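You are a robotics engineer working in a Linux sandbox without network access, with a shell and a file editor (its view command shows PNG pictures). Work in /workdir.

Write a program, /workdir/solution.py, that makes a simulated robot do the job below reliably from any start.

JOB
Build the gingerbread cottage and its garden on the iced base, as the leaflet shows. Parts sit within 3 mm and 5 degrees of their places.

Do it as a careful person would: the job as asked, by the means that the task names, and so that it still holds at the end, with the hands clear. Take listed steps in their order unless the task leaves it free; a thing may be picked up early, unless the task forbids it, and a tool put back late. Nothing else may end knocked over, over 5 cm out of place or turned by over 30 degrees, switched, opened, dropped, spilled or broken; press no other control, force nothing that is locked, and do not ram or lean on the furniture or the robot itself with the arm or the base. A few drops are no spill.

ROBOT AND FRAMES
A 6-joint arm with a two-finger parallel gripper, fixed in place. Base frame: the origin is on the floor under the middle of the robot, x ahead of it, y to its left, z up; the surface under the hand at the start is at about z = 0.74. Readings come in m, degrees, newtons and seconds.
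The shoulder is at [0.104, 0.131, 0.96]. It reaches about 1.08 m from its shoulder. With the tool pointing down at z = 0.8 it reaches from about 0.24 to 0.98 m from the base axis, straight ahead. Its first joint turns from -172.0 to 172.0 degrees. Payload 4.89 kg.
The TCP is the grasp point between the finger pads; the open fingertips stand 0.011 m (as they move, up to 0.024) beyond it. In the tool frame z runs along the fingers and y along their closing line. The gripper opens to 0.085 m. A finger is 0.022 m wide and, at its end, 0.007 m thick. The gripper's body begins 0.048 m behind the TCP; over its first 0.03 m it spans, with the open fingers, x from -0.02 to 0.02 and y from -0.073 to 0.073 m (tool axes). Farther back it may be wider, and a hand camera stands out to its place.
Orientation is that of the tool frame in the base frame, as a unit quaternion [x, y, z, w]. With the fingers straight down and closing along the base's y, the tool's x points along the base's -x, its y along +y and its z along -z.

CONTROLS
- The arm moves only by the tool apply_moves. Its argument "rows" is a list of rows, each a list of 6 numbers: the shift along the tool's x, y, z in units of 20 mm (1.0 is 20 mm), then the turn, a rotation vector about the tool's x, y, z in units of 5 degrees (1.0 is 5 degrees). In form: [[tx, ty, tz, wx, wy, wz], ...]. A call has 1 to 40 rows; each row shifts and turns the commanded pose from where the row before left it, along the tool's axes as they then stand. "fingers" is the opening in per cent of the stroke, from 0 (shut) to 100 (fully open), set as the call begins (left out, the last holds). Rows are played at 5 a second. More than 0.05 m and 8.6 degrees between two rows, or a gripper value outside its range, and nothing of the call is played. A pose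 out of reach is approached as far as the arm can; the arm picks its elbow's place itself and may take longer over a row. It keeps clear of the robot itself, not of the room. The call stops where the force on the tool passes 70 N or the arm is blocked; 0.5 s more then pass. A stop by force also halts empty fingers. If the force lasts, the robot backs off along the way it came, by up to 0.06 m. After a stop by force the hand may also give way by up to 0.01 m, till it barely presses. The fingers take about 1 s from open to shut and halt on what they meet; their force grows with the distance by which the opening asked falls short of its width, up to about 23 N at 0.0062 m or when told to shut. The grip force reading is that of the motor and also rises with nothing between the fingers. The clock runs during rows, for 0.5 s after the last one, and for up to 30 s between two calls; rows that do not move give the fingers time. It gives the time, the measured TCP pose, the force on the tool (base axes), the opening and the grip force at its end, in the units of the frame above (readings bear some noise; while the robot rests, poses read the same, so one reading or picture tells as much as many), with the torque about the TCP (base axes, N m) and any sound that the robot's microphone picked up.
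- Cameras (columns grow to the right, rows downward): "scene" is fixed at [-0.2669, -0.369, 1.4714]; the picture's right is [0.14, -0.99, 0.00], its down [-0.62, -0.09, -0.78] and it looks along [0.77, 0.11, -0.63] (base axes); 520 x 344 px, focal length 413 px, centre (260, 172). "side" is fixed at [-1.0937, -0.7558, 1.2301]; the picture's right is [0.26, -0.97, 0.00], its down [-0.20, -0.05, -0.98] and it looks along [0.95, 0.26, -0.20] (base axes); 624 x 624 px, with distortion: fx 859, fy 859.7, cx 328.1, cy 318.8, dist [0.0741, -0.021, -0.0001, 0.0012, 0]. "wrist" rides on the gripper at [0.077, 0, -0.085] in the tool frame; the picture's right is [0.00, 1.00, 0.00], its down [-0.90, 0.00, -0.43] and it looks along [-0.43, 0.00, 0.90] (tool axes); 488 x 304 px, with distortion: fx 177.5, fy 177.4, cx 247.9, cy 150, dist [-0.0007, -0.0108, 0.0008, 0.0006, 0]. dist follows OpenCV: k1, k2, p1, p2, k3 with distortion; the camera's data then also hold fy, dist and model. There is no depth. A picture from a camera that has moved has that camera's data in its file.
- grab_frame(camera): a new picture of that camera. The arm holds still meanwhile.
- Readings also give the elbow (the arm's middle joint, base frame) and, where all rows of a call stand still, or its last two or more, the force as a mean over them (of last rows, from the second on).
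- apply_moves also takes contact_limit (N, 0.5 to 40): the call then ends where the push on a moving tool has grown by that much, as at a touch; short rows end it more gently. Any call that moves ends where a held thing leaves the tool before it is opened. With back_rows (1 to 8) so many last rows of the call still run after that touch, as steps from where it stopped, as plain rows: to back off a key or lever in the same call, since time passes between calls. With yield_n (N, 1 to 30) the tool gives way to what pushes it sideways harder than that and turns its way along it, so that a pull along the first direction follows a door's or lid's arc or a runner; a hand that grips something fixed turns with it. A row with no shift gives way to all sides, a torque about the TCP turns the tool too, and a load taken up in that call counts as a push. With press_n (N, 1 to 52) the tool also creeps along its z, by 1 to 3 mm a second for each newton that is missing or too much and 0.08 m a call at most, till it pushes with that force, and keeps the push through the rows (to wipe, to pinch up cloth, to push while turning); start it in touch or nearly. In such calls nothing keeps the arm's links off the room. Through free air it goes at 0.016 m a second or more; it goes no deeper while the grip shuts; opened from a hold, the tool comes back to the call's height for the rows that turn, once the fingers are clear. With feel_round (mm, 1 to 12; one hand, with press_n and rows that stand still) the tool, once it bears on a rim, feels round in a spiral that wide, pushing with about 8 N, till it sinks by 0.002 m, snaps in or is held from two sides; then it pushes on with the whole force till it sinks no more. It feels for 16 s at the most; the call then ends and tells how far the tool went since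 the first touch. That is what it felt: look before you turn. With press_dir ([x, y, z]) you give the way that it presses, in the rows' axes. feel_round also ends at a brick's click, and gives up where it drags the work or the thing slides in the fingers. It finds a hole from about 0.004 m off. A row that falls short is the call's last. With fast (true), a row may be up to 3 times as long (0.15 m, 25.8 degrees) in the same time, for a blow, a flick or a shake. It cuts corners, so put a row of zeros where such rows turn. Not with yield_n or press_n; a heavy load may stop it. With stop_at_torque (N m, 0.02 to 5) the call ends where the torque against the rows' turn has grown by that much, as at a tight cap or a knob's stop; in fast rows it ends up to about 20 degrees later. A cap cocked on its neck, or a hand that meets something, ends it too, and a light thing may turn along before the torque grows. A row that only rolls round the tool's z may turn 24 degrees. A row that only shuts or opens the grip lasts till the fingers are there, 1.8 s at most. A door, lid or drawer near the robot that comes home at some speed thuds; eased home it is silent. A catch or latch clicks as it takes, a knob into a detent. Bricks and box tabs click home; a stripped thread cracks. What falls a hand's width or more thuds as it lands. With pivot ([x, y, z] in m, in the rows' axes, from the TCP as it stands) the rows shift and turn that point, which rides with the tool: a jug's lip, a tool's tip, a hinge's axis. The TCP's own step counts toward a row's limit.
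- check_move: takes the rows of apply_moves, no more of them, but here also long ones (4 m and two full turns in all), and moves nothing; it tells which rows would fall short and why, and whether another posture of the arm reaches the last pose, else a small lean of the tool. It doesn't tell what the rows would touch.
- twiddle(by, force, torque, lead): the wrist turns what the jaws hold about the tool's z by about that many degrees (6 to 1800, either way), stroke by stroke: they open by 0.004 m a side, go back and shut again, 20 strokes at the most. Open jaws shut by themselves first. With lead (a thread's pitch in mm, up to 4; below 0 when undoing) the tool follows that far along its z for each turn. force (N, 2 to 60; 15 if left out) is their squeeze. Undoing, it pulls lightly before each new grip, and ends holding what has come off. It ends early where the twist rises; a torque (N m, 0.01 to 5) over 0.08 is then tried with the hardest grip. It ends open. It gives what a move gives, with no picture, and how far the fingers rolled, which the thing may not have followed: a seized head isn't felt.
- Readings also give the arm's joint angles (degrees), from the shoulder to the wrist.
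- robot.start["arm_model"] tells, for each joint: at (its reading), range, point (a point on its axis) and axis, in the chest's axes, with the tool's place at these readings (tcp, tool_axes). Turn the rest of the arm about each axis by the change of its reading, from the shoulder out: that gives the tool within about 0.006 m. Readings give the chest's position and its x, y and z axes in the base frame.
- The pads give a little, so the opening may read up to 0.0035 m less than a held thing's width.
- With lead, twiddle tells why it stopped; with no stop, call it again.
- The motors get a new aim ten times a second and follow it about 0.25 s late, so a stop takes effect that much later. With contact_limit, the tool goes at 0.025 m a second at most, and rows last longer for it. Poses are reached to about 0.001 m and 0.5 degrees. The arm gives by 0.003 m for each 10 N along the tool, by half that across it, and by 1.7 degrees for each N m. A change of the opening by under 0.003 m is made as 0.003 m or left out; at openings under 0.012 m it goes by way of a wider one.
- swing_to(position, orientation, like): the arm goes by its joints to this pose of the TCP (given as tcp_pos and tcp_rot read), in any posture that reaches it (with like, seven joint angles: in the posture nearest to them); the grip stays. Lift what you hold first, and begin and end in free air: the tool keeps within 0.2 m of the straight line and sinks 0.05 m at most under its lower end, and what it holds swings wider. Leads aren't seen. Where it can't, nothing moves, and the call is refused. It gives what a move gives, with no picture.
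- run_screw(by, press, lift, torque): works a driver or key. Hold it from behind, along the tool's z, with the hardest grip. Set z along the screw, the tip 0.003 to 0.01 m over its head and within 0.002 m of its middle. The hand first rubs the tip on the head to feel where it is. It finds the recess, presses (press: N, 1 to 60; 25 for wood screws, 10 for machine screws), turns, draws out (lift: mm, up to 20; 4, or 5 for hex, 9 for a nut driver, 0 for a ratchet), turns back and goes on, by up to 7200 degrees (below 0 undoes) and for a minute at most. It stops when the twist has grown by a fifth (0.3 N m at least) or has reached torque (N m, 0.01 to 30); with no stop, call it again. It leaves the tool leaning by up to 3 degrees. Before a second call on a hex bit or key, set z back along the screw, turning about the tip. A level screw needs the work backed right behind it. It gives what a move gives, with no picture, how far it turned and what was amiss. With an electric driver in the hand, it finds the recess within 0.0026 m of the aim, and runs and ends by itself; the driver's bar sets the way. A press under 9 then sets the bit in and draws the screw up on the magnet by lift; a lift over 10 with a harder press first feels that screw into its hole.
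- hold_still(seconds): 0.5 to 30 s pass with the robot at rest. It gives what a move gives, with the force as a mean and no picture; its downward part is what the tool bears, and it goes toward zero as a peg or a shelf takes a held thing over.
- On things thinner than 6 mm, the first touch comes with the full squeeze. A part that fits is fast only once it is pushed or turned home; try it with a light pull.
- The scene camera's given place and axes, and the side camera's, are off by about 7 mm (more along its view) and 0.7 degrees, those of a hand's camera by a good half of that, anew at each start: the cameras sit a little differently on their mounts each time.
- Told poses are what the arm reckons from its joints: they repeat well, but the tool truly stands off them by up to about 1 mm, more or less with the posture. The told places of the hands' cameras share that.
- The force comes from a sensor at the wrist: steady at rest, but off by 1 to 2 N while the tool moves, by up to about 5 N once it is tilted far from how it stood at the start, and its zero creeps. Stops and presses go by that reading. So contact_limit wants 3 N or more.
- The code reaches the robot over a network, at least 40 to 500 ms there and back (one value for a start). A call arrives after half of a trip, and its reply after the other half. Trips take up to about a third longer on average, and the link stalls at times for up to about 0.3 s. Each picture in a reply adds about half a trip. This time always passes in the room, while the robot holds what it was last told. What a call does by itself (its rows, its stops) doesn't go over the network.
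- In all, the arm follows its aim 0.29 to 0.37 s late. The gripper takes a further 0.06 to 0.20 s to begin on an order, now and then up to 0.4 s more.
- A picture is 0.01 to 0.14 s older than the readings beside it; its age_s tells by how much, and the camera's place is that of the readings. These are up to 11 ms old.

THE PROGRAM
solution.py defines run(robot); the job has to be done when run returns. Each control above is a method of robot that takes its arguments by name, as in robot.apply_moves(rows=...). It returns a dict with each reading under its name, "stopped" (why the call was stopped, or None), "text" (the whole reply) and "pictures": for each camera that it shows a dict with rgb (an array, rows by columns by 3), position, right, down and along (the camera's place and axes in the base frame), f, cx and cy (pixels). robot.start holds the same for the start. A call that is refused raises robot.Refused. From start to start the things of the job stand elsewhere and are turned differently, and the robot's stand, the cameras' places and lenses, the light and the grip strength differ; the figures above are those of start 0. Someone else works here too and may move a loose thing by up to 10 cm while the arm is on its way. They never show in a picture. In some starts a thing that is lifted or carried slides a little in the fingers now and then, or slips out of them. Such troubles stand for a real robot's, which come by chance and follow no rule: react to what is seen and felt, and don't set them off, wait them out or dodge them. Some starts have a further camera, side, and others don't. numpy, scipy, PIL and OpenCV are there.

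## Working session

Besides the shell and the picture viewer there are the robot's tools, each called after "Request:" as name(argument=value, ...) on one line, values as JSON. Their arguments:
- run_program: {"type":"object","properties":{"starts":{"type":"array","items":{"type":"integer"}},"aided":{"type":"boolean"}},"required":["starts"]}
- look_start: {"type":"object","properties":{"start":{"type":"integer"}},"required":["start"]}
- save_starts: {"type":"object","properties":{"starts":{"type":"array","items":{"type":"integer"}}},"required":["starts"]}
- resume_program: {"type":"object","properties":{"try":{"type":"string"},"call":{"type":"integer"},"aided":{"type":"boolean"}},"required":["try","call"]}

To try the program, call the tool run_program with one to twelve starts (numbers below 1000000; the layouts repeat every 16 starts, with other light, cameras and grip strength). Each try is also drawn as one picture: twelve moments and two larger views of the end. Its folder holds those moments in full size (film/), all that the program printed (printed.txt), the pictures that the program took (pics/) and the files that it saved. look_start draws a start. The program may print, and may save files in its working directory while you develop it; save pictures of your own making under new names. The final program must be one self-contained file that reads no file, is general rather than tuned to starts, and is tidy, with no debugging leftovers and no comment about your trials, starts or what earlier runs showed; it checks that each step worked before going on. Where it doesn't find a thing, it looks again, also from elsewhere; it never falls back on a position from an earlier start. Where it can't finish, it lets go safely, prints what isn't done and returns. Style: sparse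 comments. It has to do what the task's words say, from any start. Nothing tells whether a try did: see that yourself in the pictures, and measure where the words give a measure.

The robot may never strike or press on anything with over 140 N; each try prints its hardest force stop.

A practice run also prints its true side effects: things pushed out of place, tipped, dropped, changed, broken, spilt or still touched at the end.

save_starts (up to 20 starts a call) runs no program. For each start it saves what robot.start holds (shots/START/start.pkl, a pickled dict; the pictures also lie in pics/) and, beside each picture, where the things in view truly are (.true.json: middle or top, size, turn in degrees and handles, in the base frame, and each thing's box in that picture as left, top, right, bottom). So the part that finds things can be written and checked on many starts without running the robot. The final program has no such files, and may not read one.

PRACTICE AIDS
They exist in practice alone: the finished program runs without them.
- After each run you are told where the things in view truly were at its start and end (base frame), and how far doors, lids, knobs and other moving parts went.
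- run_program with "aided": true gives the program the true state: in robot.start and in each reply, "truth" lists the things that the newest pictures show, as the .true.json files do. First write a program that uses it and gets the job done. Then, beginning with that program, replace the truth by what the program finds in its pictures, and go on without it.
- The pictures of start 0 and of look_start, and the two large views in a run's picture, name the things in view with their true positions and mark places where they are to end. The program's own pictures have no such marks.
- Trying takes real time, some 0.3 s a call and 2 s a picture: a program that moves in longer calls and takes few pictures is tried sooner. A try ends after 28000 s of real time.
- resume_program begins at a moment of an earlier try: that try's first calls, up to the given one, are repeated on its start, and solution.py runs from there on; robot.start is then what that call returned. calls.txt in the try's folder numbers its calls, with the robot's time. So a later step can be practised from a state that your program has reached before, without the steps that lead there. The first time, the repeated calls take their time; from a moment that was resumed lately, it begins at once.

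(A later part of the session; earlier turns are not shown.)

```bash
cd /workdir && cat src/30_arm.py src/40_bench.py
```

```text
# ---------------------------------------------------------------- the arm

STILL = [0.0] * 6
TRAVEL_STEP = 30.0
FINE_STEP = 3.0


def hand_balls(opening):
    """Rows of centre and radius that cover the hand and its camera, in the tool frame."""
    tip, inner = fingertip(opening), opening / 2
    balls = []
    for side in (-1, 1):
        balls += [(x, side * (inner + y), tip - 0.5, 0.5) for x in (-10.5, -3.5, 3.5, 10.5) for y in (0.5, 6.5)]
        balls += [(x, side * (inner + 4 + 0.2 * back), tip - back, 4)
                  for x in (-7, 0, 7) for back in (4, 10, 16, 22, 28, 34)]
        joint, knuckle = np.array([inner + 22, tip - 48]), np.array([51 + 0.12 * opening, -63 - 0.27 * opening])
        links = [joint + (knuckle - joint) * k for k in np.linspace(-0.15, 1, 6)] + [(inner + 10, tip - 40)]
        balls += [(x, side * y, z, 9) for x in (-8, 8) for y, z in links]
        balls += [(x, side * (inner / 2 + 10), z, 11) for x in (-9, 9) for z in (-40, -55, -70)]
    balls += [(0, 0, z, 42) for z in range(-92, -250, -25)]
    return np.array(balls + [(86, 0, -102, 28), (55, 0, -128, 22)], float)


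class Arm:
    def __init__(self, robot):
        self.robot = robot
        model = robot.start['arm_model']
        chest = np.array(robot.start['chest position']) * 1000
        self.zero, self.limits = np.array(model['at']), np.array(model['range'])
        self.points, self.axes = np.array(model['point']) * 1000 + chest, np.array(model['axis'])
        x_axis, _, z_axis = model['tool_axes']
        self.rest = from_axes(np.array(model['tcp']) * 1000 + chest, x_axis, z_axis)
        self.note(robot.start)
        self.aim = self.tool
        self.holding = False

    def note(self, reply):
        self.tool = frame(np.array(reply['tcp_pos']) * 1000,
                          Rotation.from_quat(reply['tcp_rot']).as_rotvec(degrees=True))
        self.joints = np.array(reply['joint angles'], float)
        self.opening = reply['gripper_width'] * 1000
        self.force = np.array(reply.get('mean force') or reply['wrist_force'], float)
        self.squeeze = reply['gripper_force']
        self.stopped = reply['stopped'] or ('out of reach' if 'out of reach' in reply['text'] else None)

    def chain(self, joints):
        """The tool's pose, and a point and the axis of each joint."""
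        pose, points, axes = np.eye(4), [], []
        for turn, point, axis in zip(joints - self.zero, self.points, self.axes):
            points.append(carry(pose, point))
            axes.append(pose[:3, :3] @ axis)
            pose = pose @ frame(point, axis * turn) @ frame(-point)
        return pose @ self.rest, np.array(points), np.array(axes)

    def solve(self, goal, joints):
        for _ in range(12):
            pose, points, axes = self.chain(joints)
            miss = np.r_[goal[:3, 3] - pose[:3, 3], 4 * turn_of(goal @ inv(pose))]
            if np.linalg.norm(miss) < 1:
                within = (joints >= self.limits[:, 0] + 3) & (joints <= self.limits[:, 1] - 3)
                return joints if within[self.axes.any(1)].all() and joints[3] > 15 else None
            slope = np.vstack([np.radians(np.cross(axes, pose[:3, 3] - points)).T, 4 * axes.T])
            joints = joints + np.clip(np.linalg.solve(slope.T @ slope + 0.02 * np.eye(7), slope.T @ miss), -25, 25)
        return None

    def link_balls(self, joints):
        tool, points, _ = self.chain(joints)
        links = [(points[3], points[4], 8, 84), (1.3 * points[4] - 0.3 * points[5], points[5], 5, 66),
                 (points[5], carry(tool, (0, 0, -242)), 3, 66)]
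        return np.vstack([np.column_stack([np.linspace(a, b, count), np.full(count, radius)]) for a, b, count, radius in links])

    def route(self, start, joints, goal):
        """A straight way to the goal that the joints allow: a function of progress, and stations on it."""
        quaternion = Rotation.from_matrix(goal[:3, :3] @ start[:3, :3].T).as_quat()
        short = (2 * np.degrees(np.arctan2(quaternion[2], quaternion[3])) + 180) % 360 - 180
        lean = turn_of(yawed((0, 0, 0), -short) @ goal @ inv(start))
        shift = goal[:3, 3] - start[:3, 3]
        for yaw in (short, short - np.copysign(360, short)):
            def way(done, yaw=yaw):
                pose = yawed((0, 0, 0), yaw * done) @ frame(turn=lean * done) @ start
                pose[:3, 3] = start[:3, 3] + shift * done
                return pose

            turn = abs(yaw) + np.linalg.norm(lean)
            stations, now = [], joints
            for done in np.linspace(0, 1, 2 + int(max(turn / 12, np.linalg.norm(shift) / 15)))[1:]:
                now = self.solve(way(done), now)
                if now is None:
                    break
                stations.append((way(done), now))
            else:
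                return way, turn, stations
        return None

    def play(self, poses, **options):
        """Rows count from the commanded pose, which no reading tells, so aim keeps track of it."""
        for first in range(0, len(poses), 40):
            batch = poses[first:first + 40]
            steps = [inv(last) @ pose for last, pose in zip([self.aim] + batch, batch)]
            rows = [[float(v) for v in np.r_[step[:3, 3] / 20, turn_of(step) / 5]] for step in steps]
            self.note(self.robot.apply_moves(rows=rows, **options))
            self.aim = self.tool if self.stopped else batch[-1]
            if self.holding and ('left the tool' in (self.stopped or '') or self.squeeze < 0.4):
                raise Slipped('it slipped out of the fingers')
            if self.stopped:
                return False
        return True

    def move(self, *goals, step=TRAVEL_STEP):
        """Goes through the goals in free air."""
        poses, pose, joints = [], self.aim, self.joints
        for goal in goals:
            found = self.route(pose, joints, goal)
            if found is None:
                raise Trouble('a pose is out of reach')
            way, turn, stations = found
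            count = 1 + int(max(turn / 7.5, gap(pose, goal)[0] / step))
            poses += [way(done) for done in np.linspace(0, 1, count + 1)[1:]]
            pose, joints = goal, stations[-1][1]
        if not self.play(poses + [pose]):
            raise Trouble('the arm was stopped: ' + self.stopped)
        miss = inv(self.aim) @ self.tool
        self.aim = self.aim @ frame(0.3 * miss[:3, 3], 0.3 * turn_of(miss))

    def land(self, goal):
        """Comes down exactly on the goal. The joints stick in small moves, so each try starts from above."""
        for _ in range(4):
            self.move(raised(goal, 14), goal, step=8)
            if np.linalg.norm((self.tool - goal)[:2, 3]) + gap(self.tool, goal)[1] < 0.55:
                break

    def feel(self, goal, limit=4.0, step=FINE_STEP):
        """Creeps straight to the goal, or till it touches something. Gives the way left."""
        shift = self.aim[:3, 3] - goal[:3, 3]
        count = 1 + int(np.linalg.norm(shift) / step)
        if self.play([frame(shift * left) @ goal for left in np.linspace(1, 0, count + 1)[1:]], contact_limit=limit):
            return 0.0
        left = (self.tool - goal)[:3, 3] @ unit(shift)
        self.aim = frame(unit(shift) * left) @ goal
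        return left

    def fingers(self, opening):
        self.note(self.robot.apply_moves(rows=[STILL] * 2, fingers=float(np.clip(opening / 0.87, 0, 100))))
        return self.opening

    def picture(self, camera):
        return self.robot.grab_frame(camera=camera)['pictures'][camera]


# ---------------------------------------------------------------- the robot at the board

CAMERA = frame((77, 0, -85), (0, -25.5, 0))
DOWN = frame(turn=(0, 180, 0))
HALF_TURN = yawed((0, 0, 0), 180)
RACKS = [frame((-300, y, 0)) for y in (-100, -30, 40, 110)]
GROUND = [(box(1000, 1000, -60, -BOARD_THICKNESS), frame()), (box(420, 150, -BOARD_THICKNESS, 0), frame())]
LEAFLET = Prism([(215, -10), (350, 270), (500, 270), (500, -10)], 600), yawed((0, 0, 0), 90)
FITTINGS = [(box(128, 98, 0, ICING - 2), frame()), (box(13, 13, 0, 20), frame((-210, -100, 0))),
            *[(box(70, 12, 0, 12), rack) for rack in RACKS],
            *[(box(44, 12, 0, 12), frame((x, 105, 0))) for x in (225, 325)],
            *[(box(14, 6, 0, 18), frame((355, y, 0))) for y in (-78, -2)]]
FRONT_CORNERS = (-160, -120), (110, -120)
CARRY_HEIGHT = 22
CARRY_STEP = 14


def hand_down(point, heading):
    """The tool pointing down, with its camera looking toward the heading."""
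    return yawed(point, heading) @ DOWN


def tilt(tool):
    return angle(tool[:3, 2], -UP)


def viewpoint(target, heading, elevation, distance, dip):
    """With dip, the target shows by so much above the picture's middle, away from the fingers."""
    return yawed(target, heading) @ frame(turn=(0, 90 + elevation, 0)) @ frame((0, 0, -distance), (0, dip, 0)) @ inv(CAMERA)


def placed(pose, balls):
    return np.column_stack([carry(pose, balls[:, :3]), balls[:, 3]])


def distances(points, things):
    return np.min([shape.distance(carry(inv(pose), points)) for shape, pose in things], axis=0)


def clearance(balls, things):
    return (distances(balls[:, :3], things) - balls[:, 3]).min()


def rim_points(shape):
    return np.vstack([shape.edges(1e4 * np.array(eye))[::2, :3] for eye in ((0, 1, 0), (1, 0.5, -1))])


class Grip:
    """The tool's pose in a part's frame, the part's width there, and how open and from how far back the hand comes."""
    slack = 15

    def __init__(self, pose, width, opening, back):
        self.pose, self.width, self.opening = pose, width, opening
        self.lead = -back * UP

    def enter(self, arm, tool):
        return arm.feel(tool, 5, 5) < 2

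    def way_out(self, tool):
        return self.lead * 1.2


class Pinch(Grip):
    """Takes a lying biscuit by the edges of an ear, with the hand leaning toward the ear's end.

    The ear's frame has x toward that end and z out of the biscuit's face.
    """

    def __init__(self, ear, lean, width, opening, slack):
        sine, cosine = np.sin(np.radians(lean)), np.cos(np.radians(lean))
        corner = ear @ frame((min(22 * cosine, 6.2 * cosine / max(sine, 0.1)), 0, 0.5), (0, lean, 0))
        super().__init__(corner @ hand_down((-11, 0, fingertip(opening)), 0), width, opening, 0)
        self.along, _, self.out = (inv(self.pose) @ ear)[:3, :3].T
        self.lead, self.slack = 30 * self.out, slack
        self.rise = 1.3 + (fingertip(width) - fingertip(opening)) * cosine

    def enter(self, arm, tool):
        if arm.feel(tool @ frame(-5.5 * self.out), 3) > 5.5:
            return False
        arm.move(arm.aim @ frame(self.rise * self.out))
        return True

    def way_out(self, tool):
        return 40 * max(self.along, self.out, key=lambda way: tool[2, :3] @ way)


class Bench:
    """Knows the board's pose and the parts; load is the part in the hand and held its pose in the tool frame."""

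    def __init__(self, robot):
        self.arm = Arm(robot)
        self.first_pictures = robot.start['pictures']
        self.mount, self.tint = np.eye(4), 1.0
        self.board = self.load = self.held = self.grip = None
        self.parts, self.tried = [], []

    def on_board(self, things):
        return [(shape, self.board @ pose) for shape, pose in things]

    def known(self, *but):
        return [(part.shape, part.pose) for part in self.parts
                if part.pose is not None and part is not self.load and part not in but]

    def things(self, *but):
        return self.on_board([*GROUND, LEAFLET, *FITTINGS]) + self.known(*but)

    def screens(self, *but):
        """All that may hide an edge in a picture."""
        load = [(self.load.shape, self.arm.tool @ self.held)] if self.load and self.load not in but else []
        return self.on_board(FITTINGS) + self.known(*but) + load

    def spread(self, opening):
        """Sets the empty fingers, higher up if they have no room for that."""
        arm = self.arm
        if abs(arm.opening - opening) > 2:
            if opening > arm.opening and clearance(placed(arm.aim, hand_balls(opening)), self.things()) < 4:
                arm.move(raised(arm.aim, 50))
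            arm.fingers(opening)

    def look(self):
        return View(self.arm.picture('wrist'), self.mount, self.arm.tool, self.arm.opening, self.tint)

    def look_at(self, point, heading, elevation=64.5, distance=200, dip=0):
        """A picture of the point from the nearest viewpoint that is free; the heading is in the board frame."""
        target = carry(inv(self.board), point)
        changes = itertools.product((0, 25, -25, 50, -50, 90, -90), (0, 10, -10, 20), (0, 40, -40, 80))
        for turn, lower, farther in sorted(changes, key=lambda k: abs(k[0]) / 2 + abs(k[1]) + abs(k[2]) / 4):
            plan = self.plan(self.board @ viewpoint(target, heading + turn, elevation - lower, distance + farther, dip), 8)
            if plan:
                self.arm.move(*plan)
                return self.look()
        raise Trouble('no viewpoint is free')

    def overviews(self, first):
        """Pairs of wide pictures: of this place first, then of the whole board from two sides."""
        self.spread(80)
        first = carry(inv(self.board), first) * (1, 1, 0)
        targets = sorted([(-330, 0, 0), (-160, 0, 0), (0, -110, 0), (0, 120, 0), (150, 0, 0), (340, 0, 0)],
                         key=lambda target: np.linalg.norm(target - first))
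        for target, heading in [(first, 90), (first, 0), *itertools.product(targets, [90]), *itertools.product(targets, [150])]:
            beside = carry(self.board @ yawed(target, heading), [(0, 60, 0), (0, -60, 0)])
            with contextlib.suppress(Trouble):
                yield [self.look_at(point, heading, 68, 290, 10) for point in beside]

    def find_base(self):
        arm = self.arm
        height = TABLE + BOARD_THICKNESS
        views = [View(picture, tool=arm.tool if name == 'wrist' else None, opening=arm.opening)
                 for name, picture in self.first_pictures.items()]
        guesses = sorted((spot_base(view, height, arm.tool[:2, 3], 750, 6) for view in views), key=lambda g: -g[0])
        spots = [pose[:2, 3] for score, pose in guesses if score > 0.4]
        spots += [600 * np.array([np.cos(a), np.sin(a)]) for a in np.radians([-30, 0, -60, 30])]
        for spot in spots:
            goal = hand_down((*(spot - 40 * unit(spot)), height + 280), np.degrees(np.arctan2(spot[1], spot[0])))
            if arm.route(arm.tool, arm.joints, goal) is None:
                continue
            arm.move(goal)
            view = self.look()
            score, board = spot_base(view, height, spot, 330, 3)
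            if score > 0.45:
                board, share = refine([view], BASE_TOP, board, (10, 10, 20, 0, 0, 5), reaches=(4, 3, 2, 1.5))
                if share > 0.6:
                    return board
        raise Trouble('the iced base was not found')

    def survey(self):
        """Finds the base, calibrates the hand's camera on it and takes the grey of the board."""
        self.board = self.find_base()
        views, boards = [], []
        for heading, elevation in ((90, 85), (90, 52), (0, 75), (-30, 58), (180, 60), (170, 82)):
            view = self.look_at(carry(self.board, ICING * UP), heading, elevation, 185)
            board = search([view], BASE_TOP, around(self.board, x=(10, 1), y=(10, 1), z=(8, 4)))
            board, share = refine([view], BASE_TOP, board, (5, 5, 8, 2, 2, 2), reaches=(4, 3, 2, 1.5))
            if share > 0.5:
                views.append(view)
                boards.append(board)
        if len(views) < 4:
            raise Trouble('the iced base was not seen well enough')
        self.mount, self.board, miss = calibrate(views, boards, self.board)
        if miss > 0.5:
            raise Trouble('the views of the base do not agree')
        bare = carry(self.board, [(x, y, 0) for x in span(160, 20) for y in (-130, 130)])
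        grey = np.median(np.vstack([colours[seen] for colours, seen in (view.colours(bare) for view in views)]), 0)
        self.tint = np.array([1, 1, 0.92]) * grey[1] / grey

    def board_in(self, view):
        """The board's pose as this picture shows it, which cancels the arm's own error here."""
        board, share = refine([view], BASE_TOP, self.board, (1, 1, 0.5, 0, 0, 0.2), self.screens())
        return board if share > 0.5 else self.board

    def tool_balls(self):
        balls = hand_balls(self.arm.opening)
        if self.load:
            rims = carry(self.held, self.load.rims)
            balls = np.vstack([balls, np.column_stack([rims, np.zeros(len(rims))])])
        return balls

    def room(self, stations, balls, things):
        return clearance(np.vstack([np.vstack([placed(pose, balls), self.arm.link_balls(joints)])
                                    for pose, joints in stations]), things)

    def legs(self, corners):
        """The stations on each leg of a way through these poses, or None where the joints don't allow it."""
        pose, joints, legs = self.arm.tool, self.arm.joints, []
        for corner in corners:
            found = self.arm.route(pose, joints, corner)
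            if found is None:
                return None
            legs.append(found[2])
            pose, joints = found[2][-1]
        return legs

    def plan(self, goal, margin=2.0, via=None, then=None):
        """The lowest free way to the goal: up, across and down. The arm has to have room for a last move to then."""
        arm, things, balls = self.arm, self.things(), self.tool_balls()
        if clearance(placed(goal, balls), things) < margin:
            return None
        low, high = sorted((arm.aim[2, 3], goal[2, 3]))
        for height in (low, high, *np.arange(high + 20, self.board[2, 3] + 330, 20)):
            for marks in ([] if via is None else [[arm.aim, via, goal]]) + [[arm.aim, goal]]:
                corners = [raised(pose, max(height - pose[2, 3], 0)) for pose in marks] + [goal]
                legs = self.legs(corners + [goal if then is None else then])
                if (legs and clearance(arm.link_balls(legs[-1][-1][1]), things) > 2
                        and self.room(sum(legs[1:-2], []), balls, things) > 12
                        and self.room(legs[-2], balls, things) >= margin):
                    return [c for c, last in zip(corners, [arm.aim] + corners) if max(gap(c, last)) > 0.01] or [goal]
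        return None

    def travel(self, goals, **options):
        """Goes to the first of these poses that has a free way, and gives its index."""
        for index, goal in enumerate(goals):
            plan = self.plan(goal, **options)
            if plan:
                self.arm.move(*plan, step=CARRY_STEP if self.load else TRAVEL_STEP)
                return index
        raise Trouble('no way is free')

    def haul(self, spot):
        """Carries the load low to a spot beside its place, round the cottage if need be; not if it is nearer as it is."""
        arm, pose = self.arm, inv(self.board) @ self.arm.aim @ self.held
        here, place = pose[:2, 3], self.load.place[:2, 3]
        if np.linalg.norm(here - place) < np.linalg.norm(spot - place) + 30:
            return
        rise = max(ICING + CARRY_HEIGHT - carry(pose, self.load.rims)[:, 2].min(), 0)
        ways = [np.array([here, *corners, spot]) for count in range(3) for corners in itertools.permutations(FRONT_CORNERS, count)]
        for way in sorted(ways, key=lambda way: np.linalg.norm(np.diff(way, axis=0), axis=1).sum()):
            corners = [self.board @ frame((*(point - here), rise)) @ pose @ inv(self.held) for point in way]
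            legs = self.legs(corners)
            if legs and self.room(sum(legs[1:], []), self.tool_balls(), self.things()) > 10:
                return arm.move(*corners, step=CARRY_STEP)

    def reach(self, part, grips):
        """Brings the open hand to the first grip that has room, and gives it. Those that were tried before come last."""
        arm, things = self.arm, self.things(part)
        for grip in sorted(grips, key=lambda grip: sum(max(gap(part.pose @ grip.pose, old)) < 6 for old in self.tried)):
            tool, balls = part.pose @ grip.pose, hand_balls(grip.opening)
            if min(clearance(placed(tool @ frame(k * grip.lead), balls), things) for k in (0, 0.5)) > 1:
                self.spread(grip.opening)
                plan = self.plan(tool @ frame(grip.lead), then=tool)
                if plan:
                    self.tried.append(tool)
                    arm.move(*plan)
                    return grip
        raise Trouble('the hand has no room to take it')

    def grasp(self, part, grip):
        arm, tool = self.arm, part.pose @ grip.pose
        arm.move(tool @ frame(0.85 * grip.lead))
        if not grip.enter(arm, tool):
            raise Trouble('the fingers met something')
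        if part.fragile:
            for short in (0.3, 0.5, 0.6, 0.6):
                arm.fingers(grip.width + 7)
                arm.fingers(grip.width - short)
                if arm.squeeze > 2:
                    break
        else:
            arm.fingers(grip.width - 3)
        if arm.squeeze < 0.8 or abs(arm.opening - grip.width) > 2.9:
            raise Trouble('the fingers did not close on it')
        self.load, self.held, self.grip, arm.holding = part, inv(arm.tool) @ part.pose, grip, True

    def release(self):
        """Opens the fingers and draws them back."""
        arm, grip = self.arm, self.grip
        self.load.pose = arm.tool @ self.held
        self.load, self.held, arm.holding = None, None, False
        arm.fingers(min(grip.width + grip.slack, 85))
        arm.move(arm.aim @ frame(grip.way_out(arm.aim)), step=8)

    def free_spots(self):
        """Roomy spots on the board or on the table beside it, the best first."""
        spots = np.array([(x, y, 0.0) for x in range(-390, 530, 15) for y in range(-120, 121, 15)])
        spots[spots[:, 0] > 420, 2] = -BOARD_THICKNESS
        points = carry(self.board, spots)
        room = np.min([distances(points + 8 * UP, self.things()[len(GROUND):]), abs(spots[:, 0] - 420),
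                       175 - abs(spots[:, 1]), np.full(len(spots), 75)], axis=0)
        chosen = []
        for spot in spots[np.argsort(0.08 * np.linalg.norm(points - self.arm.tool[:3, 3], axis=1) - room)[:400]]:
            if all(np.linalg.norm(spot - other) > 40 for other in chosen):
                chosen.append(spot)
        return chosen[:10]

    def bring_to_rest(self, attitudes):
        """Takes the load over a free spot, in the first of these attitudes that suits the hand. Gives its pose down there."""
        things, balls, spots = self.things(), self.tool_balls(), self.free_spots()
        for attitude in attitudes:
            points = carry(attitude, self.load.rims)
            centred = frame(-np.r_[(points.min(0) + points.max(0))[:2] / 2, points[:, 2].min()]) @ attitude
            for spot in spots if tilt(attitude @ inv(self.held)) < 68 else []:
                poses = [yawed(spot, yaw) @ centred for yaw in range(0, 360, 15)]
                for pose in sorted(poses, key=lambda pose: 2 * pose[1, 2] - (pose @ inv(self.held))[1, 2]):
                    goal = self.board @ pose @ inv(self.held)
                    if (clearance(placed(goal, balls), things[len(GROUND):]) > 10
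                            and clearance(placed(raised(goal, 4), balls), things[:len(GROUND)]) > 2):
                        plan = self.plan(raised(goal, 25), then=goal)
                        if plan:
                            self.arm.move(*plan, step=CARRY_STEP)
                            return self.board @ pose
        raise Trouble('no spot is free to put it down')

    def set_down(self, pose):
        goal = pose @ inv(self.held)
        self.arm.move(raised(goal, 15), step=8)
        self.arm.feel(raised(goal, -3), 3)
        self.release()

    def lose_load(self):
        self.load.pose = self.arm.tool @ self.held
        self.load.forget()
        self.load, self.held, self.arm.holding = None, None, False

    def back_off(self):
        """Gets the hand clear after a step that failed."""
        arm = self.arm
        if not self.load and self.grip and arm.opening < self.grip.width + 1:
            arm.fingers(min(self.grip.width + self.grip.slack, 85))
        for shift in [25 * UP] if self.load else [-30 * arm.aim[:3, 2], 50 * UP]:
            goal = frame(shift) @ arm.aim
            if goal[2, 3] < self.board[2, 3] + 260 and arm.route(arm.tool, arm.joints, goal):
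                arm.feel(goal, 10, 5)
```

```bash
cd /workdir && cat src/50_parts.py
```

```text
# ---------------------------------------------------------------- the parts

class Part:
    """place is in the board frame. pose is where the part was last seen; if None, hint is where to look first."""
    middle = np.zeros(3)
    lies_loose = True
    fragile = False

    def __init__(self, bench, name, shape, place, hint):
        self.bench, self.arm = bench, bench.arm
        self.name, self.shape, self.rims, self.place = name, shape, rim_points(shape), place
        self.pose, self.hint = None, carry(bench.board, hint)
        self.views = []
        self.done = False
        self.patience = 40

    def fit(self, views, pose, doubt, **options):
        return refine(views, self.shape, pose, doubt, self.bench.screens(self), **options)

    def askew(self, turned):
        return min(gap(turned, way)[1] for way in (np.eye(4), HALF_TURN))

    def in_place(self, shift=3, turn=5):
        place = self.bench.board @ self.place
        return (np.linalg.norm(carry(self.pose, self.middle) - carry(place, self.middle)) < shift
                and self.askew(inv(place) @ self.pose) < turn)

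    def forget(self):
        if self.pose is not None:
            self.pose, self.hint = None, carry(self.pose, self.middle)

    def may_be_at(self, point):
        x, y, z = carry(inv(self.bench.board), point)
        others = self.bench.known(self)
        return abs(x) < 600 and abs(y) < 260 and -25 < z < 190 and distances(point[None], others)[0] > 3

    def hunt(self):
        """Looks for the part from afar and measures it from close by."""
        self.forget()
        checked = []
        for views in self.bench.overviews(self.hint):
            points = [point for point in self.sightings(views)
                      if self.may_be_at(point) and all(np.linalg.norm(point - old) > 12 for old in checked)]
            for point in sorted(points, key=lambda point: np.linalg.norm(point - self.hint))[:2]:
                checked.append(point)
                self.pose = self.measure(point)
                if self.pose is not None:
                    return
        self.patience -= 12
        raise Trouble('it was not found')

    def advance(self):
        """Takes the next step with this part. It is done once it is seen in its place."""
        if self.bench.load is not self:
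            if self.pose is None or not self.confirm():
                self.hunt()
            self.done = self.in_place()
        if not self.done:
            self.patience -= 1
            self.work()

    def work(self):
        if self.bench.load is not self:
            self.fetch()
        self.put()

    def fetch(self):
        grip = self.bench.reach(self, self.grips())
        pose, share = self.last_look(self.bench.look())
        if share < 0.42:
            self.forget()
            raise Trouble('it is no longer there')
        self.pose = pose
        self.bench.grasp(self, grip)
        self.lift()

    def lift(self):
        self.arm.move(raised(self.arm.aim, 30), step=8)

    def put_aside(self):
        """Lays the held part on a free spot as it lay before."""
        attitude = frame(turn=turn_of(inv(self.bench.board) @ self.pose))
        self.bench.set_down(self.bench.bring_to_rest([attitude]))


# An ear's inner end (x, z), its direction from z, its width, the opening to come with and the slack to leave with.
EARS = {WALL: [((52.5, 48), 0, 13.8, 18, 1.6), ((0, 33), 90, 66, 80, 12)],
        GABLE: [((60.8, 59.8), 45, 9.9, 24, 14), ((54.5, 18), 180, 13.8, 18, 1.6)],
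        NOTCHED_TREE: [((0, 33), 0, 54, 66, 12), ((0, 11), 180, 36, 48, 12)],
        POINTED_TREE: [((0, 33), 0, 54, 66, 12), ((0, 55), 0, 40, 52, 12)]}


class Biscuit(Part):
    """A wall, gable or tree. It waits in a rack, is taken at a height and goes entry mm down into slots or notches.

    stop is a flat spot of icing beside its place. A biscuit that has fallen is first stood up on a free spot.
    """
    SEATED = (3, 0.7, 0.5, 4, 0.2, 0.5)
    LOOSE = (3, 3, 3, 4, 3, 3)
    lies_loose = False

    def __init__(self, bench, name, shape, rack, place, height, entry, stop):
        super().__init__(bench, name, shape, place, rack[:3, 3])
        self.rack, self.entry, self.stop = rack, entry, stop
        self.middle, self.pose = shape.middle, bench.board @ rack
        self.fragile = shape in (NOTCHED_TREE, POINTED_TREE)
        self.top_grips = [Grip(hand_down((0, 0, height), heading), 7, 24, shape.high[2] + 36 - height) for heading in (0, 180)]

    def doubt(self):
        local = inv(self.bench.board @ self.rack) @ self.pose
        return self.SEATED if abs(local[1:3, 3]).max() < 1.5 and local[2, 2] > 0.98 else self.LOOSE

    def confirm(self):
        bench = self.bench
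        lengthwise = (inv(bench.board) @ self.pose)[:3, 0]
        heading = 150 if abs(lengthwise[0]) > 0.7 else 125
        guess, self.views = self.pose, []
        for turn in (0, -100):
            self.views.append(bench.look_at(carry(guess, self.middle), heading + turn, 60, 135 + self.middle[2]))
            pose = search(self.views, self.shape, around(guess, x=(5, 1), rx=(7, 0.7)), bench.screens(self))
            pose, share = self.fit(self.views, pose, self.doubt())
            if share > 0.45:
                self.pose = pose
                if turn or self.doubt() == self.SEATED or self.in_place():
                    return True
        return False

    def patches(self, views):
        return [patch(view, is_green if self.fragile else is_brown, self.bench.known(self)) for view in views]

    def sightings(self, views):
        return crossings(views, [middles(mask) for mask in self.patches(views)], 12)

    def measure(self, point):
        self.views = [self.bench.look_at(point, heading, 56, 220, 12) for heading in (20, 90, 160)]
        patches = self.patches(self.views)
        closer = [p for p in crossings(self.views, [middles(mask) for mask in patches], 20) if np.linalg.norm(p - point) < 50]
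        upturn = frame(self.middle, (0, 180, 0)) @ frame(-self.middle)
        for point in sorted(closer, key=lambda p: np.linalg.norm(p - point))[:1] + [point]:
            fits = [self.fit(self.views, pose @ way, self.LOOSE, reaches=(4, 3, 2, 1.5, 1.5))
                    for pose in best_covers(self.views, patches, self.shape, point) for way in (np.eye(4), upturn)]
            pose, share = max(fits, key=lambda fit: fit[1])
            if share > 0.55:
                return pose
        return None

    def grips(self):
        """The top first; then those with which it can be stood up, and last those with which it can only be moved."""
        others = face_grips(self.shape)
        for ((x, z), turn, *sizes), side, face in itertools.product(EARS[self.shape], (1, -1), (1, -1)):
            ear = from_axes((side * x, 0, z), frame(turn=(0, side * turn, 0))[:3, 2], (0, face, 0))
            others += [Pinch(ear, lean, *sizes) for lean in (0, 20, 35, 45, 55, 65)]
        facing = self.bench.board @ hand_down((0, 0, 0), 170)

        def effort(grip):
            now, upright = tilt(self.pose @ grip.pose), tilt(grip.pose)
            return (max(now, upright) if upright < 63 else 100 + now) + 0.03 * gap(self.pose @ grip.pose, facing)[1]

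        return [grip for grips in (self.top_grips, others) for grip in sorted(grips, key=effort)
                if tilt(self.pose @ grip.pose) < 72]

    def last_look(self, view):
        return self.fit(self.views + [view], self.pose, self.doubt())

    def lift(self):
        bench, grip = self.bench, self.bench.grip
        if grip in self.top_grips:
            bench.held = inv(grip.pose) @ frame((grip.pose @ bench.held)[:3, 3] * (1, 0, 1))
            self.arm.move(self.arm.aim @ frame((0, 0, -18)), step=6)
        else:
            super().lift()
            self.find_in_hand()

    def find_in_hand(self):
        bench, view = self.bench, self.bench.look()
        tips = view.tool @ frame((0, 0, 20))
        poses = around(tips, x=(8, 1), z=(8, 1), ry=(12, 2)) @ inv(tips) @ view.tool @ bench.held
        pose, share = refine([view], self.shape, search([view], self.shape, poses), self.LOOSE, reaches=(4, 3, 2, 1.5))
        if share > 0.5:
            bench.held = inv(view.tool) @ pose

    def stand_up(self):
        pose = self.bench.bring_to_rest([np.eye(4), *lying(self.bench.grip, (1, -1))])
        self.find_in_hand()
        self.bench.set_down(pose)

    def touch_down(self, stop):
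        """Sets the foot on flat icing, which levels the part and tells how deep it hangs in the fingers."""
        bench, arm = self.bench, self.arm
        arm.feel(raised(stop @ inv(bench.held), -1.5), 3 if self.fragile else 5)
        sunk = (arm.tool @ bench.held - stop)[2, 3]
        bench.held = inv(arm.tool) @ raised(arm.tool @ bench.held, -sunk)

    def sight(self):
        """Measures the base and the held part in one picture, and gives the board's pose."""
        bench, view = self.bench, self.bench.look()
        bench.held = inv(view.tool) @ refine([view], self.shape, view.tool @ bench.held, (0, 0.5, 0, 0.5, 0, 0.5))[0]
        return bench.board_in(view)

    def corner_first(self, seat):
        """Dips one corner into the slot, draws it to the slot's end and lets the rest follow."""
        arm, half = self.arm, self.shape.outline[0, 0]
        slant = np.degrees(np.arcsin(3 / half))

        def corner_at(x, z, slant):
            return seat @ frame((half + x, 0, z), (0, slant, 0)) @ frame((-half, 0, 0)) @ inv(self.bench.held)

        arm.land(corner_at(-2.5, 13, slant))
        if arm.feel(corner_at(-2.5, 5.5, slant), 3):
            return False
        arm.move(corner_at(1.5, 5.5, slant), corner_at(1.5, 5, 0), corner_at(0, 4, 0), step=1.5)
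        return arm.feel(corner_at(0, -2.5, 0), 3 if self.fragile else 5) < 5

    def straight_down(self, seat):
        arm, goal = self.arm, seat @ inv(self.bench.held)
        arm.land(raised(goal, self.entry + 10))
        return arm.feel(raised(goal, -2.5), 3 if self.fragile else 5) < 8

    def put(self):
        bench, arm = self.bench, self.arm
        if bench.grip not in self.top_grips:
            return self.stand_up()
        facing = bench.board @ hand_down((0, 0, 0), 135)
        places = sorted((self.place, self.place @ HALF_TURN), key=lambda p: gap(bench.board @ p @ inv(bench.held), facing)[1])
        stops = [bench.board @ frame((*self.stop, ICING) - self.place[:3, 3]) @ place for place in places]
        hovers = [raised(stop @ inv(bench.held), CARRY_HEIGHT) for stop in stops]
        side = np.copysign(165, (inv(bench.board) @ arm.aim)[0, 3])
        along = min((bench.board @ frame((side, self.stop[1], ICING + CARRY_HEIGHT)) @ way @ inv(bench.held)
                     for way in (np.eye(4), HALF_TURN)), key=lambda via: gap(via, arm.aim)[1])
        choice = bench.travel(hovers, via=along if gap(arm.aim, hovers[0])[0] > 150 else None)
        place, stop = places[choice], stops[choice]
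        for miss in (0, 0.8, -0.8, 1.6, -1.6):
            self.touch_down(stop)
            above = raised(bench.board @ place @ inv(bench.held), self.entry + 14)
            arm.move(raised(arm.aim, above[2, 3] - arm.aim[2, 3]), above, step=12)
            board = self.sight()
            if self.entry == 10:
                seated = self.corner_first(board @ place @ frame((0, miss, 0)))
            else:
                seated = self.straight_down(board @ place @ frame((miss, 0, 0)))
            if seated:
                return bench.release()
            back = stop @ inv(bench.held)
            arm.move(raised(above, 6), raised(back, above[2, 3] + 6 - back[2, 3]), step=8)
        self.patience -= 4
        raise Trouble('it did not go into its place')


def face_grips(shape):
    """Grips on a biscuit's faces, from all round its rim."""
    grips = []
    for turn, heading in itertools.product(range(0, 360, 30), (0, 180)):
        ray = frame(shape.middle, (0, turn, 0))
        steps = np.arange(90.0)
        rim = steps[shape.distance(carry(ray, steps[:, None] * UP)) == 0].max(initial=0)
        grips.append(Grip(ray @ hand_down((0, 0, rim + 4), heading), 2 * shape.half, 24, 36))
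    return grips


def lying(grip, faces):
    """Attitudes of a biscuit with one of these faces up: flat, or lifted on the side of the hand."""
    flats = [frame(turn=(90 * face, 0, 0)) for face in faces]
    return [frame(turn=lift * unit(np.cross(UP, (flat @ grip.pose)[:3, 2]))) @ flat for lift in (0, 25, 40) for flat in flats]


class Knobbed(Part):
    """A part that is found by a round knob of one colour."""

    def knobs(self, view):
        return blobs(view, self.colour, self.bench.board[2, 3] + 15, self.radius)

    def sightings(self, views):
        return crossings(views, [self.knobs(view) for view in views], 4)

    def measure(self, point):
        views = []
        for heading in (45, 135, 90, 200):
            view = self.bench.look_at(point, heading, 60, 185, 6)
            for pair in ([other, view] for other in views):
                near = [p for p in self.sightings(pair) if self.may_be_at(p) and np.linalg.norm(p - point) < 60]
                if near:
                    self.views = pair
                    return self.pose_from(min(near, key=lambda p: np.linalg.norm(p - point)))
            views.append(view)
        return None

    def confirm(self):
        pose = self.measure(carry(self.pose, self.knob))
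        self.pose = self.pose if pose is None else pose
        return pose is not None


class Roof(Knobbed):
    colour, radius, knob = staticmethod(is_red), 10, GUMDROP

    def fit(self, views, pose, doubt):
        return super().fit([view.unpiped() for view in views], pose, doubt)

    def pose_from(self, knob):
        views, screens = [view.unpiped() for view in self.views], self.bench.screens(self)
        poses = np.vstack([around(yawed(knob, yaw), rx=(60, 4), ry=(60, 4)) for yaw in range(0, 180, 4)])
        pose = search(views, ROOF, poses @ frame(-GUMDROP))
        pose = search(views, ROOF, around(pose, x=(4, 2), y=(4, 2), z=(4, 2), rz=(3, 1.5)), screens)
        pose, share = self.fit(self.views, pose, (3,) * 6)
        return pose if share > 0.5 else None

    def confirm(self):
        bench = self.bench
        if self.in_place(15, 10):
            place = bench.board @ self.place
            self.views = [bench.look_at(place[:3, 3], 90 + np.copysign(50, self.place[0, 2]), 60, 200)]
            pose = search([self.views[0].unpiped()], ROOF, around(place, x=(6, 1), y=(8, 1), rz=(6, 1.5)), bench.screens(self))
            pose, share = self.fit(self.views, pose, (2, 2, 0.3, 0.3, 0.3, 3))
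            if share > 0.5:
                self.pose = pose
                if self.in_place():
                    return True
        return super().confirm()

    def grips(self):
        facing = self.bench.board @ hand_down((0, 0, 0), 90)
        poses = sorted((hand_down((0, 0, 32), heading) for heading in range(0, 360, 45)),
                       key=lambda pose: gap(self.pose @ pose, facing)[1] + 400 * abs(pose[1, 0]))
        return [Grip(pose, 18, 40, 40) for pose in poses]

    def last_look(self, view):
        pose, share = self.fit([view], self.pose, (2, 2, 0.5, 0.5, 0.5, 2))
        seen = view.project(carry(pose, GUMDROP))
        return pose, share * any(np.linalg.norm(pixel - seen) < 7 for pixel in self.knobs(view))

    def lift(self):
        self.bench.held[1, 3] = 0
        self.arm.move(self.arm.aim @ frame((0, 0, -40)), step=8)

    def put(self):
        """Lays it on the gables too high up and slides it down to their stubs."""
        bench, arm = self.bench, self.arm
        bench.haul((100, 5) if self.place[0, 2] > 0 else (-175, -40))
        ways = sorted((np.eye(4), HALF_TURN), key=lambda way: -(self.place @ way @ inv(bench.held))[2, 0])
        way = ways[bench.travel([bench.board @ self.place @ frame((-12, 0, 30)) @ way @ inv(bench.held) for way in ways])]
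        place = bench.board_in(bench.look()) @ self.place

        def tool_at(x, z):
            return place @ frame((x, 0, z)) @ way @ inv(bench.held)

        arm.move(tool_at(-12, 18))
        height = arm.feel(tool_at(-12, -5), 3.5) - 5
        if height < -4:
            raise Trouble('it did not come to lie on the gables')
        arm.move(tool_at(-10, height + 1.5))
        arm.feel(tool_at(0, height + 1.5), 3)
        bench.release()


class Stick(Part):
    DOUBT = (3, 3, 1, 1, 0, 2)

    def __init__(self, bench, name, shape, place, cradle):
        super().__init__(bench, name, shape, place, cradle)
        self.pose = bench.board @ frame(cradle)

    def askew(self, turned):
        return min(angle(turned[:3, 1], way) for way in ((0, 1, 0), (0, -1, 0)))

    def confirm(self):
        bench = self.bench
        self.views = [bench.look_at(self.pose[:3, 3], 45, 64.5, 170)]
        pose = search(self.views, STICK, around(self.pose, x=(5, 1), y=(20, 1)), bench.screens(self))
        pose, share = self.fit(self.views, pose, self.DOUBT)
        if share > 0.45:
            self.pose = pose
        return share > 0.45

    def sightings(self, views):
        x = carry(inv(self.bench.board), views[0].at_height(views[0].centre, self.bench.board[2, 3]))[0]
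        points = RANDOM.uniform((x - 300, -200, -5), (x + 300, 210, 50), (30000, 3))
        points[::5, 2] += 90
        pose, score = stripiest(views, carry(self.bench.board, points))
        return [pose[:3, 3]] if score > 0.5 else []

    def measure(self, point):
        self.views = [self.bench.look_at(point, heading, 60, 190, 10) for heading in (30, 120)]
        pose, score = stripiest(self.views, point + RANDOM.normal(0, 15, (10000, 3)))
        pose = from_axes(pose[:3, 3], np.cross(pose[:3, 1], UP), np.cross(np.cross(pose[:3, 1], UP), pose[:3, 1]))
        pose = search(self.views, STICK, around(pose, x=(4, 1), y=(30, 1), z=(4, 1), rz=(2, 1)), self.bench.screens(self))
        pose, share = self.fit(self.views, pose, (3, 3, 3, 3, 0, 3))
        return pose if score > 0.5 and share > 0.45 else None

    def grips(self):
        facing = self.bench.board @ hand_down((0, 0, 0), 90)
        rated = [(abs(shift) + abs(lean), frame((0, shift, 0), (0, lean, 0)) @ hand_down((0, 0, fingertip(12) - 4), heading))
                 for shift in span(45, 15) for lean in span(30, 15) for heading in (90, -90)]
        rated.sort(key=lambda pair: pair[0] + 0.01 * gap(self.pose @ pair[1], facing)[1])
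        return [Grip(pose, 12, opening, 32) for opening in (32, 18) for _, pose in rated]

    def last_look(self, view):
        return self.fit(self.views + [view], self.pose, self.DOUBT)

    def put(self):
        bench, arm = self.bench, self.arm
        bench.held = from_axes(bench.held[:3, 3], np.cross(UP, bench.held[:3, 1]), -UP)
        bench.haul((100, 5))
        facing = bench.board @ hand_down((0, 0, 0), 90)
        places = sorted((self.place, self.place @ HALF_TURN), key=lambda p: gap(bench.board @ p @ inv(bench.held), facing)[1])
        place = places[bench.travel([bench.board @ raised(place, 22) @ inv(bench.held) for place in places])]
        view = bench.look()
        bench.held = inv(view.tool) @ refine([view], STICK, view.tool @ bench.held, (0.5, 1, 2, 1, 0, 0.5))[0]
        goal = bench.board_in(view) @ place @ inv(bench.held)
        arm.move(raised(goal, 12))
        if arm.feel(raised(goal, -2), 3) > 9:
            raise Trouble('it did not come to lie on the ridge')
        bench.release()


class Lollipop(Knobbed):
    """It is planted with the hand aslant. If it can't be taken that way, it is first laid on a free spot."""
    colour, radius, knob = staticmethod(is_orange), 15, np.zeros(3)
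    middle = 0.39 * TIP
    STOP = (26, 12, ICING - SLOT_FLOOR)

    def askew(self, turned):
        return angle(turned[:3, 2], UP)

    def in_hole(self):
        return np.linalg.norm(carry(self.pose, TIP) - carry(self.bench.board @ self.place, TIP)) < 6

    def pose_from(self, knob):
        views, screens = self.views, self.bench.screens(self)
        ball = search(views, BALL, around(frame(knob), x=(5, 1), y=(5, 1), z=(8, 1)), screens)
        ball, share = refine(views, BALL, ball, (3, 3, 3, 0, 0, 0), screens)
        if share < 0.5:
            return None
        poses = np.array([ball @ yawed((0, 0, 0), yaw) @ frame(turn=(0, 90 - dip, 0))
                          for yaw in range(0, 360, 2) for dip in range(-40, 41, 2)])
        tip = carry(self.bench.board @ self.place, TIP)
        planted = angle(ball[:3, 3] - tip, UP) < 25 and np.linalg.norm(ball[:3, 3] - tip) < 75
        pose = from_axes(ball[:3, 3], (1, 0, 0), ball[:3, 3] - tip) if planted else whitest(views, poses)
        pose, share = self.fit(views, pose, (1, 1, 1, 3, 3, 0))
        return pose if share > 0.5 else None

    def confirm(self):
        bench = self.bench
        if self.in_hole():
            views = [bench.look_at(carry(self.pose, TIP / 2), heading, 50, 170) for heading in (150, 230)]
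            poses = around(bench.board @ self.place @ frame(TIP), rx=(18, 1), ry=(18, 1)) @ frame(-TIP)
            self.pose, share = self.fit(views, search(views, LOLLIPOP, poses, bench.screens(self)), (2, 2, 1, 3, 3, 0))
            if share > 0.5 and self.in_hole():
                return True
        return super().confirm()

    @staticmethod
    def plantable(held):
        stick = -held[:3, 2]
        return 24 < angle(stick, UP) < 60 and angle(stick * (1, 1, 0), (1, 0, 0)) < 35

    def grips(self):
        """Ways to take the ball from above, the handiest first."""
        ball, stick = self.pose[:3, 3], -self.pose[:3, 2]
        rated = []
        for lean, toward, heading in itertools.product((0, 12, 24, 36, 48), range(0, 360, 30), range(0, 360, 15)):
            tool = yawed(ball, toward) @ frame(turn=(0, lean, 0)) @ hand_down((0, 0, 0), heading - toward)
            local = stick @ tool[:3, :3]
            if (lean or not toward) and abs(local[1]) < 0.6 and local[2] > -0.2:
                pose = inv(self.pose) @ tool @ frame((2, 0, -fingertip(30)))
                effort = abs(angle(local, UP) - 42) if self.plantable(inv(pose)) else 200 + lean
                rated.append((effort + 100 * abs(local[1]), pose))
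        rated.sort(key=lambda pair: pair[0])
        return [Grip(pose @ frame(depth * UP), 28.5, opening, 40)
                for depth, opening in ((8, 44), (4.5, 37), (2, 37)) for _, pose in rated]

    def last_look(self, view):
        return refine([view], BALL, self.pose, (1, 1, 0.3, 0, 0, 0), self.bench.screens(self))

    def lift(self):
        self.bench.held[1, 3] = 0
        super().lift()

    def sight(self, stop):
        """Sets the tip on flat icing, where one picture tells its place. Gives the board's pose."""
        bench, arm = self.bench, self.arm
        if arm.feel(raised(stop @ inv(bench.held), -8), 3) == 0:
            raise Trouble('its tip did not touch the icing')
        view = bench.look()
        board = bench.board_in(view)
        tip = carry(inv(board) @ view.tool @ bench.held, TIP)
        nib = search([view], NIB, around(board @ frame((*tip[:2], ICING)), x=(12, 0.4), y=(8, 0.4)))
        ball = carry(view.tool, bench.held[:3, 3]) + (ICING - tip[2]) * UP
        pose = from_axes(nib[:3, 3], (view.tool @ bench.held)[:3, 0], ball - nib[:3, 3]) @ frame(-TIP)
        bench.held = inv(view.tool) @ pose
        return board

    def put(self):
        bench, arm = self.bench, self.arm
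        if not self.plantable(bench.held) or bench.grip.opening < 44:
            return self.put_aside()
        bench.haul((185, 20))
        places = sorted((self.place @ yawed((0, 0, 0), yaw) for yaw in range(0, 360, 15)),
                        key=lambda place: (place @ inv(bench.held))[0, 2])
        things, balls = bench.things(), hand_balls(44)
        places = [p for p in places if clearance(placed(bench.board @ p @ inv(bench.held), balls), things) > 6]
        stops = [bench.board @ frame(self.STOP) @ place for place in places]
        choice = bench.travel([raised(stop, 20) @ inv(bench.held) for stop in stops])
        board = self.sight(stops[choice])
        for miss in ((0, 0), (3, 0), (-3, 0), (0, 3), (0, -3)):
            goal = board @ frame((*miss, 0)) @ places[choice] @ inv(bench.held)
            arm.move(raised(arm.aim, 8), step=6)
            arm.land(raised(goal, 16))
            if arm.feel(raised(goal, -4), 3) < 7:
                return bench.release()
        raise Trouble('it did not go into its hole')

    def straighten(self):
        """The square hole has play. Eased over from one corner into the far one, the stick stays there upright."""
        bench, arm = self.bench, self.arm
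        lean = (inv(bench.board @ self.place) @ self.pose)[:3, 3] * (1, 1, 0)
        corner = np.sign(lean)
        goal = -0.6 * corner if abs(lean[:2]).min() > 7.5 else 9.5 * corner
        way = unit(goal - lean)

        def behind(board, ball, back, turn):
            point = ball - (23 + back) * way + (fingertip(16) - 8) * UP
            return board @ self.place @ hand_down(point, np.degrees(np.arctan2(way[1], way[0])) + turn)

        arm.fingers(16)
        turn = 180 * bench.travel([raised(behind(bench.board, lean, 6, turn), 30) for turn in (0, 180)])
        board = bench.board_in(bench.look())
        if arm.feel(behind(board, lean, 6, turn), 3):
            raise Trouble('the fingers met something')
        arm.move(behind(board, goal, 0, turn), step=1.2)
        arm.move(behind(board, goal, 8, turn), step=1.2)
        arm.move(raised(arm.aim, 35))

    def work(self):
        if self.bench.load is not self and self.in_hole():
            self.straighten()
        else:
            super().work()


# ---------------------------------------------------------------- the job

def kit(bench):
    """The parts in the leaflet's order."""
    def wall(name, rack, x):
        return Biscuit(bench, name, WALL, rack, yawed((x, HOUSE[1], SLOT_FLOOR), 90), 66, 10, (x - 14, HOUSE[1]))

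    def gable(name, rack, y, stop):
        return Biscuit(bench, name, GABLE, rack, frame((HOUSE[0], y, ICING)), 102, 56, (HOUSE[0], stop))

    def roof(name, yaw, hint):
        return Roof(bench, name, ROOF, yawed((*HOUSE, ICING + 118), yaw) @ frame(turn=(0, 45, 0)) @ frame((39.8, 0, 0)), hint)

    return [wall('right wall', RACKS[1], HOUSE[0] + 42), wall('left wall', RACKS[0], HOUSE[0] - 42),
            gable('window gable', RACKS[3], HOUSE[1] + 40, 82), gable('door gable', RACKS[2], HOUSE[1] - 40, -74),
            roof('left roof', 180, (240, -90, 0)), roof('right roof', 0, (240, 10, 0)),
            Stick(bench, 'candy stick', STICK, frame((*HOUSE, ICING + 124.5)), (355, -40, 20)),
            Biscuit(bench, 'notched tree', NOTCHED_TREE, frame((225, 105, 0)), frame((*TREE, SLOT_FLOOR)),
                    72, 10, (88, -5)),
            Biscuit(bench, 'pointed tree', POINTED_TREE, frame((325, 105, 0)), yawed((*TREE, SLOT_FLOOR), 90),
                    107.5, 82, (100, 18)),
            Lollipop(bench, 'lollipop', LOLLIPOP, frame((*HOLE, SLOT_FLOOR + 66)), (-200, 0, 0))]


def take_stock(bench):
    """Finds the parts that lie about, so that the hand keeps clear of them."""
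    for part in bench.parts:
        if part.pose is None:
            try:
                part.hunt()
            except Trouble as trouble:
                print(f'{part.name}: {trouble}')
                bench.back_off()


def build(bench):
    """Works on the first part that isn't done. What only lies in its place is seen to again after any trouble."""
    while not all(part.done for part in bench.parts):
        part = bench.load or next(part for part in bench.parts if not part.done)
        if part.patience < 0:
            raise Trouble(f'the {part.name} could not be put in its place')
        try:
            part.advance()
        except Trouble as trouble:
            print(f'{part.name}: {trouble}')
            part.patience -= 1
            if isinstance(trouble, Slipped):
                bench.lose_load()
            bench.back_off()
            for other in bench.parts:
                other.done &= not other.lies_loose


def run(robot):
    bench = Bench(robot)
    try:
        bench.survey()
        bench.parts = kit(bench)
        take_stock(bench)
        build(bench)
        robot.hold_still(seconds=8)
        for part in bench.parts:
            part.done = not part.lies_loose
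        build(bench)
        print('The cottage and its garden are built.')
    except (Trouble, robot.Refused) as trouble:
        print(f'Stopped: {trouble}. Not done:', ', '.join(p.name for p in bench.parts if not p.done) or 'all parts')
    try:
        if bench.load:
            bench.load.put_aside()
        bench.arm.move(raised(bench.arm.aim, 60))
    except (Trouble, robot.Refused) as trouble:
        print(f'The hand could not be taken away: {trouble}.')
```

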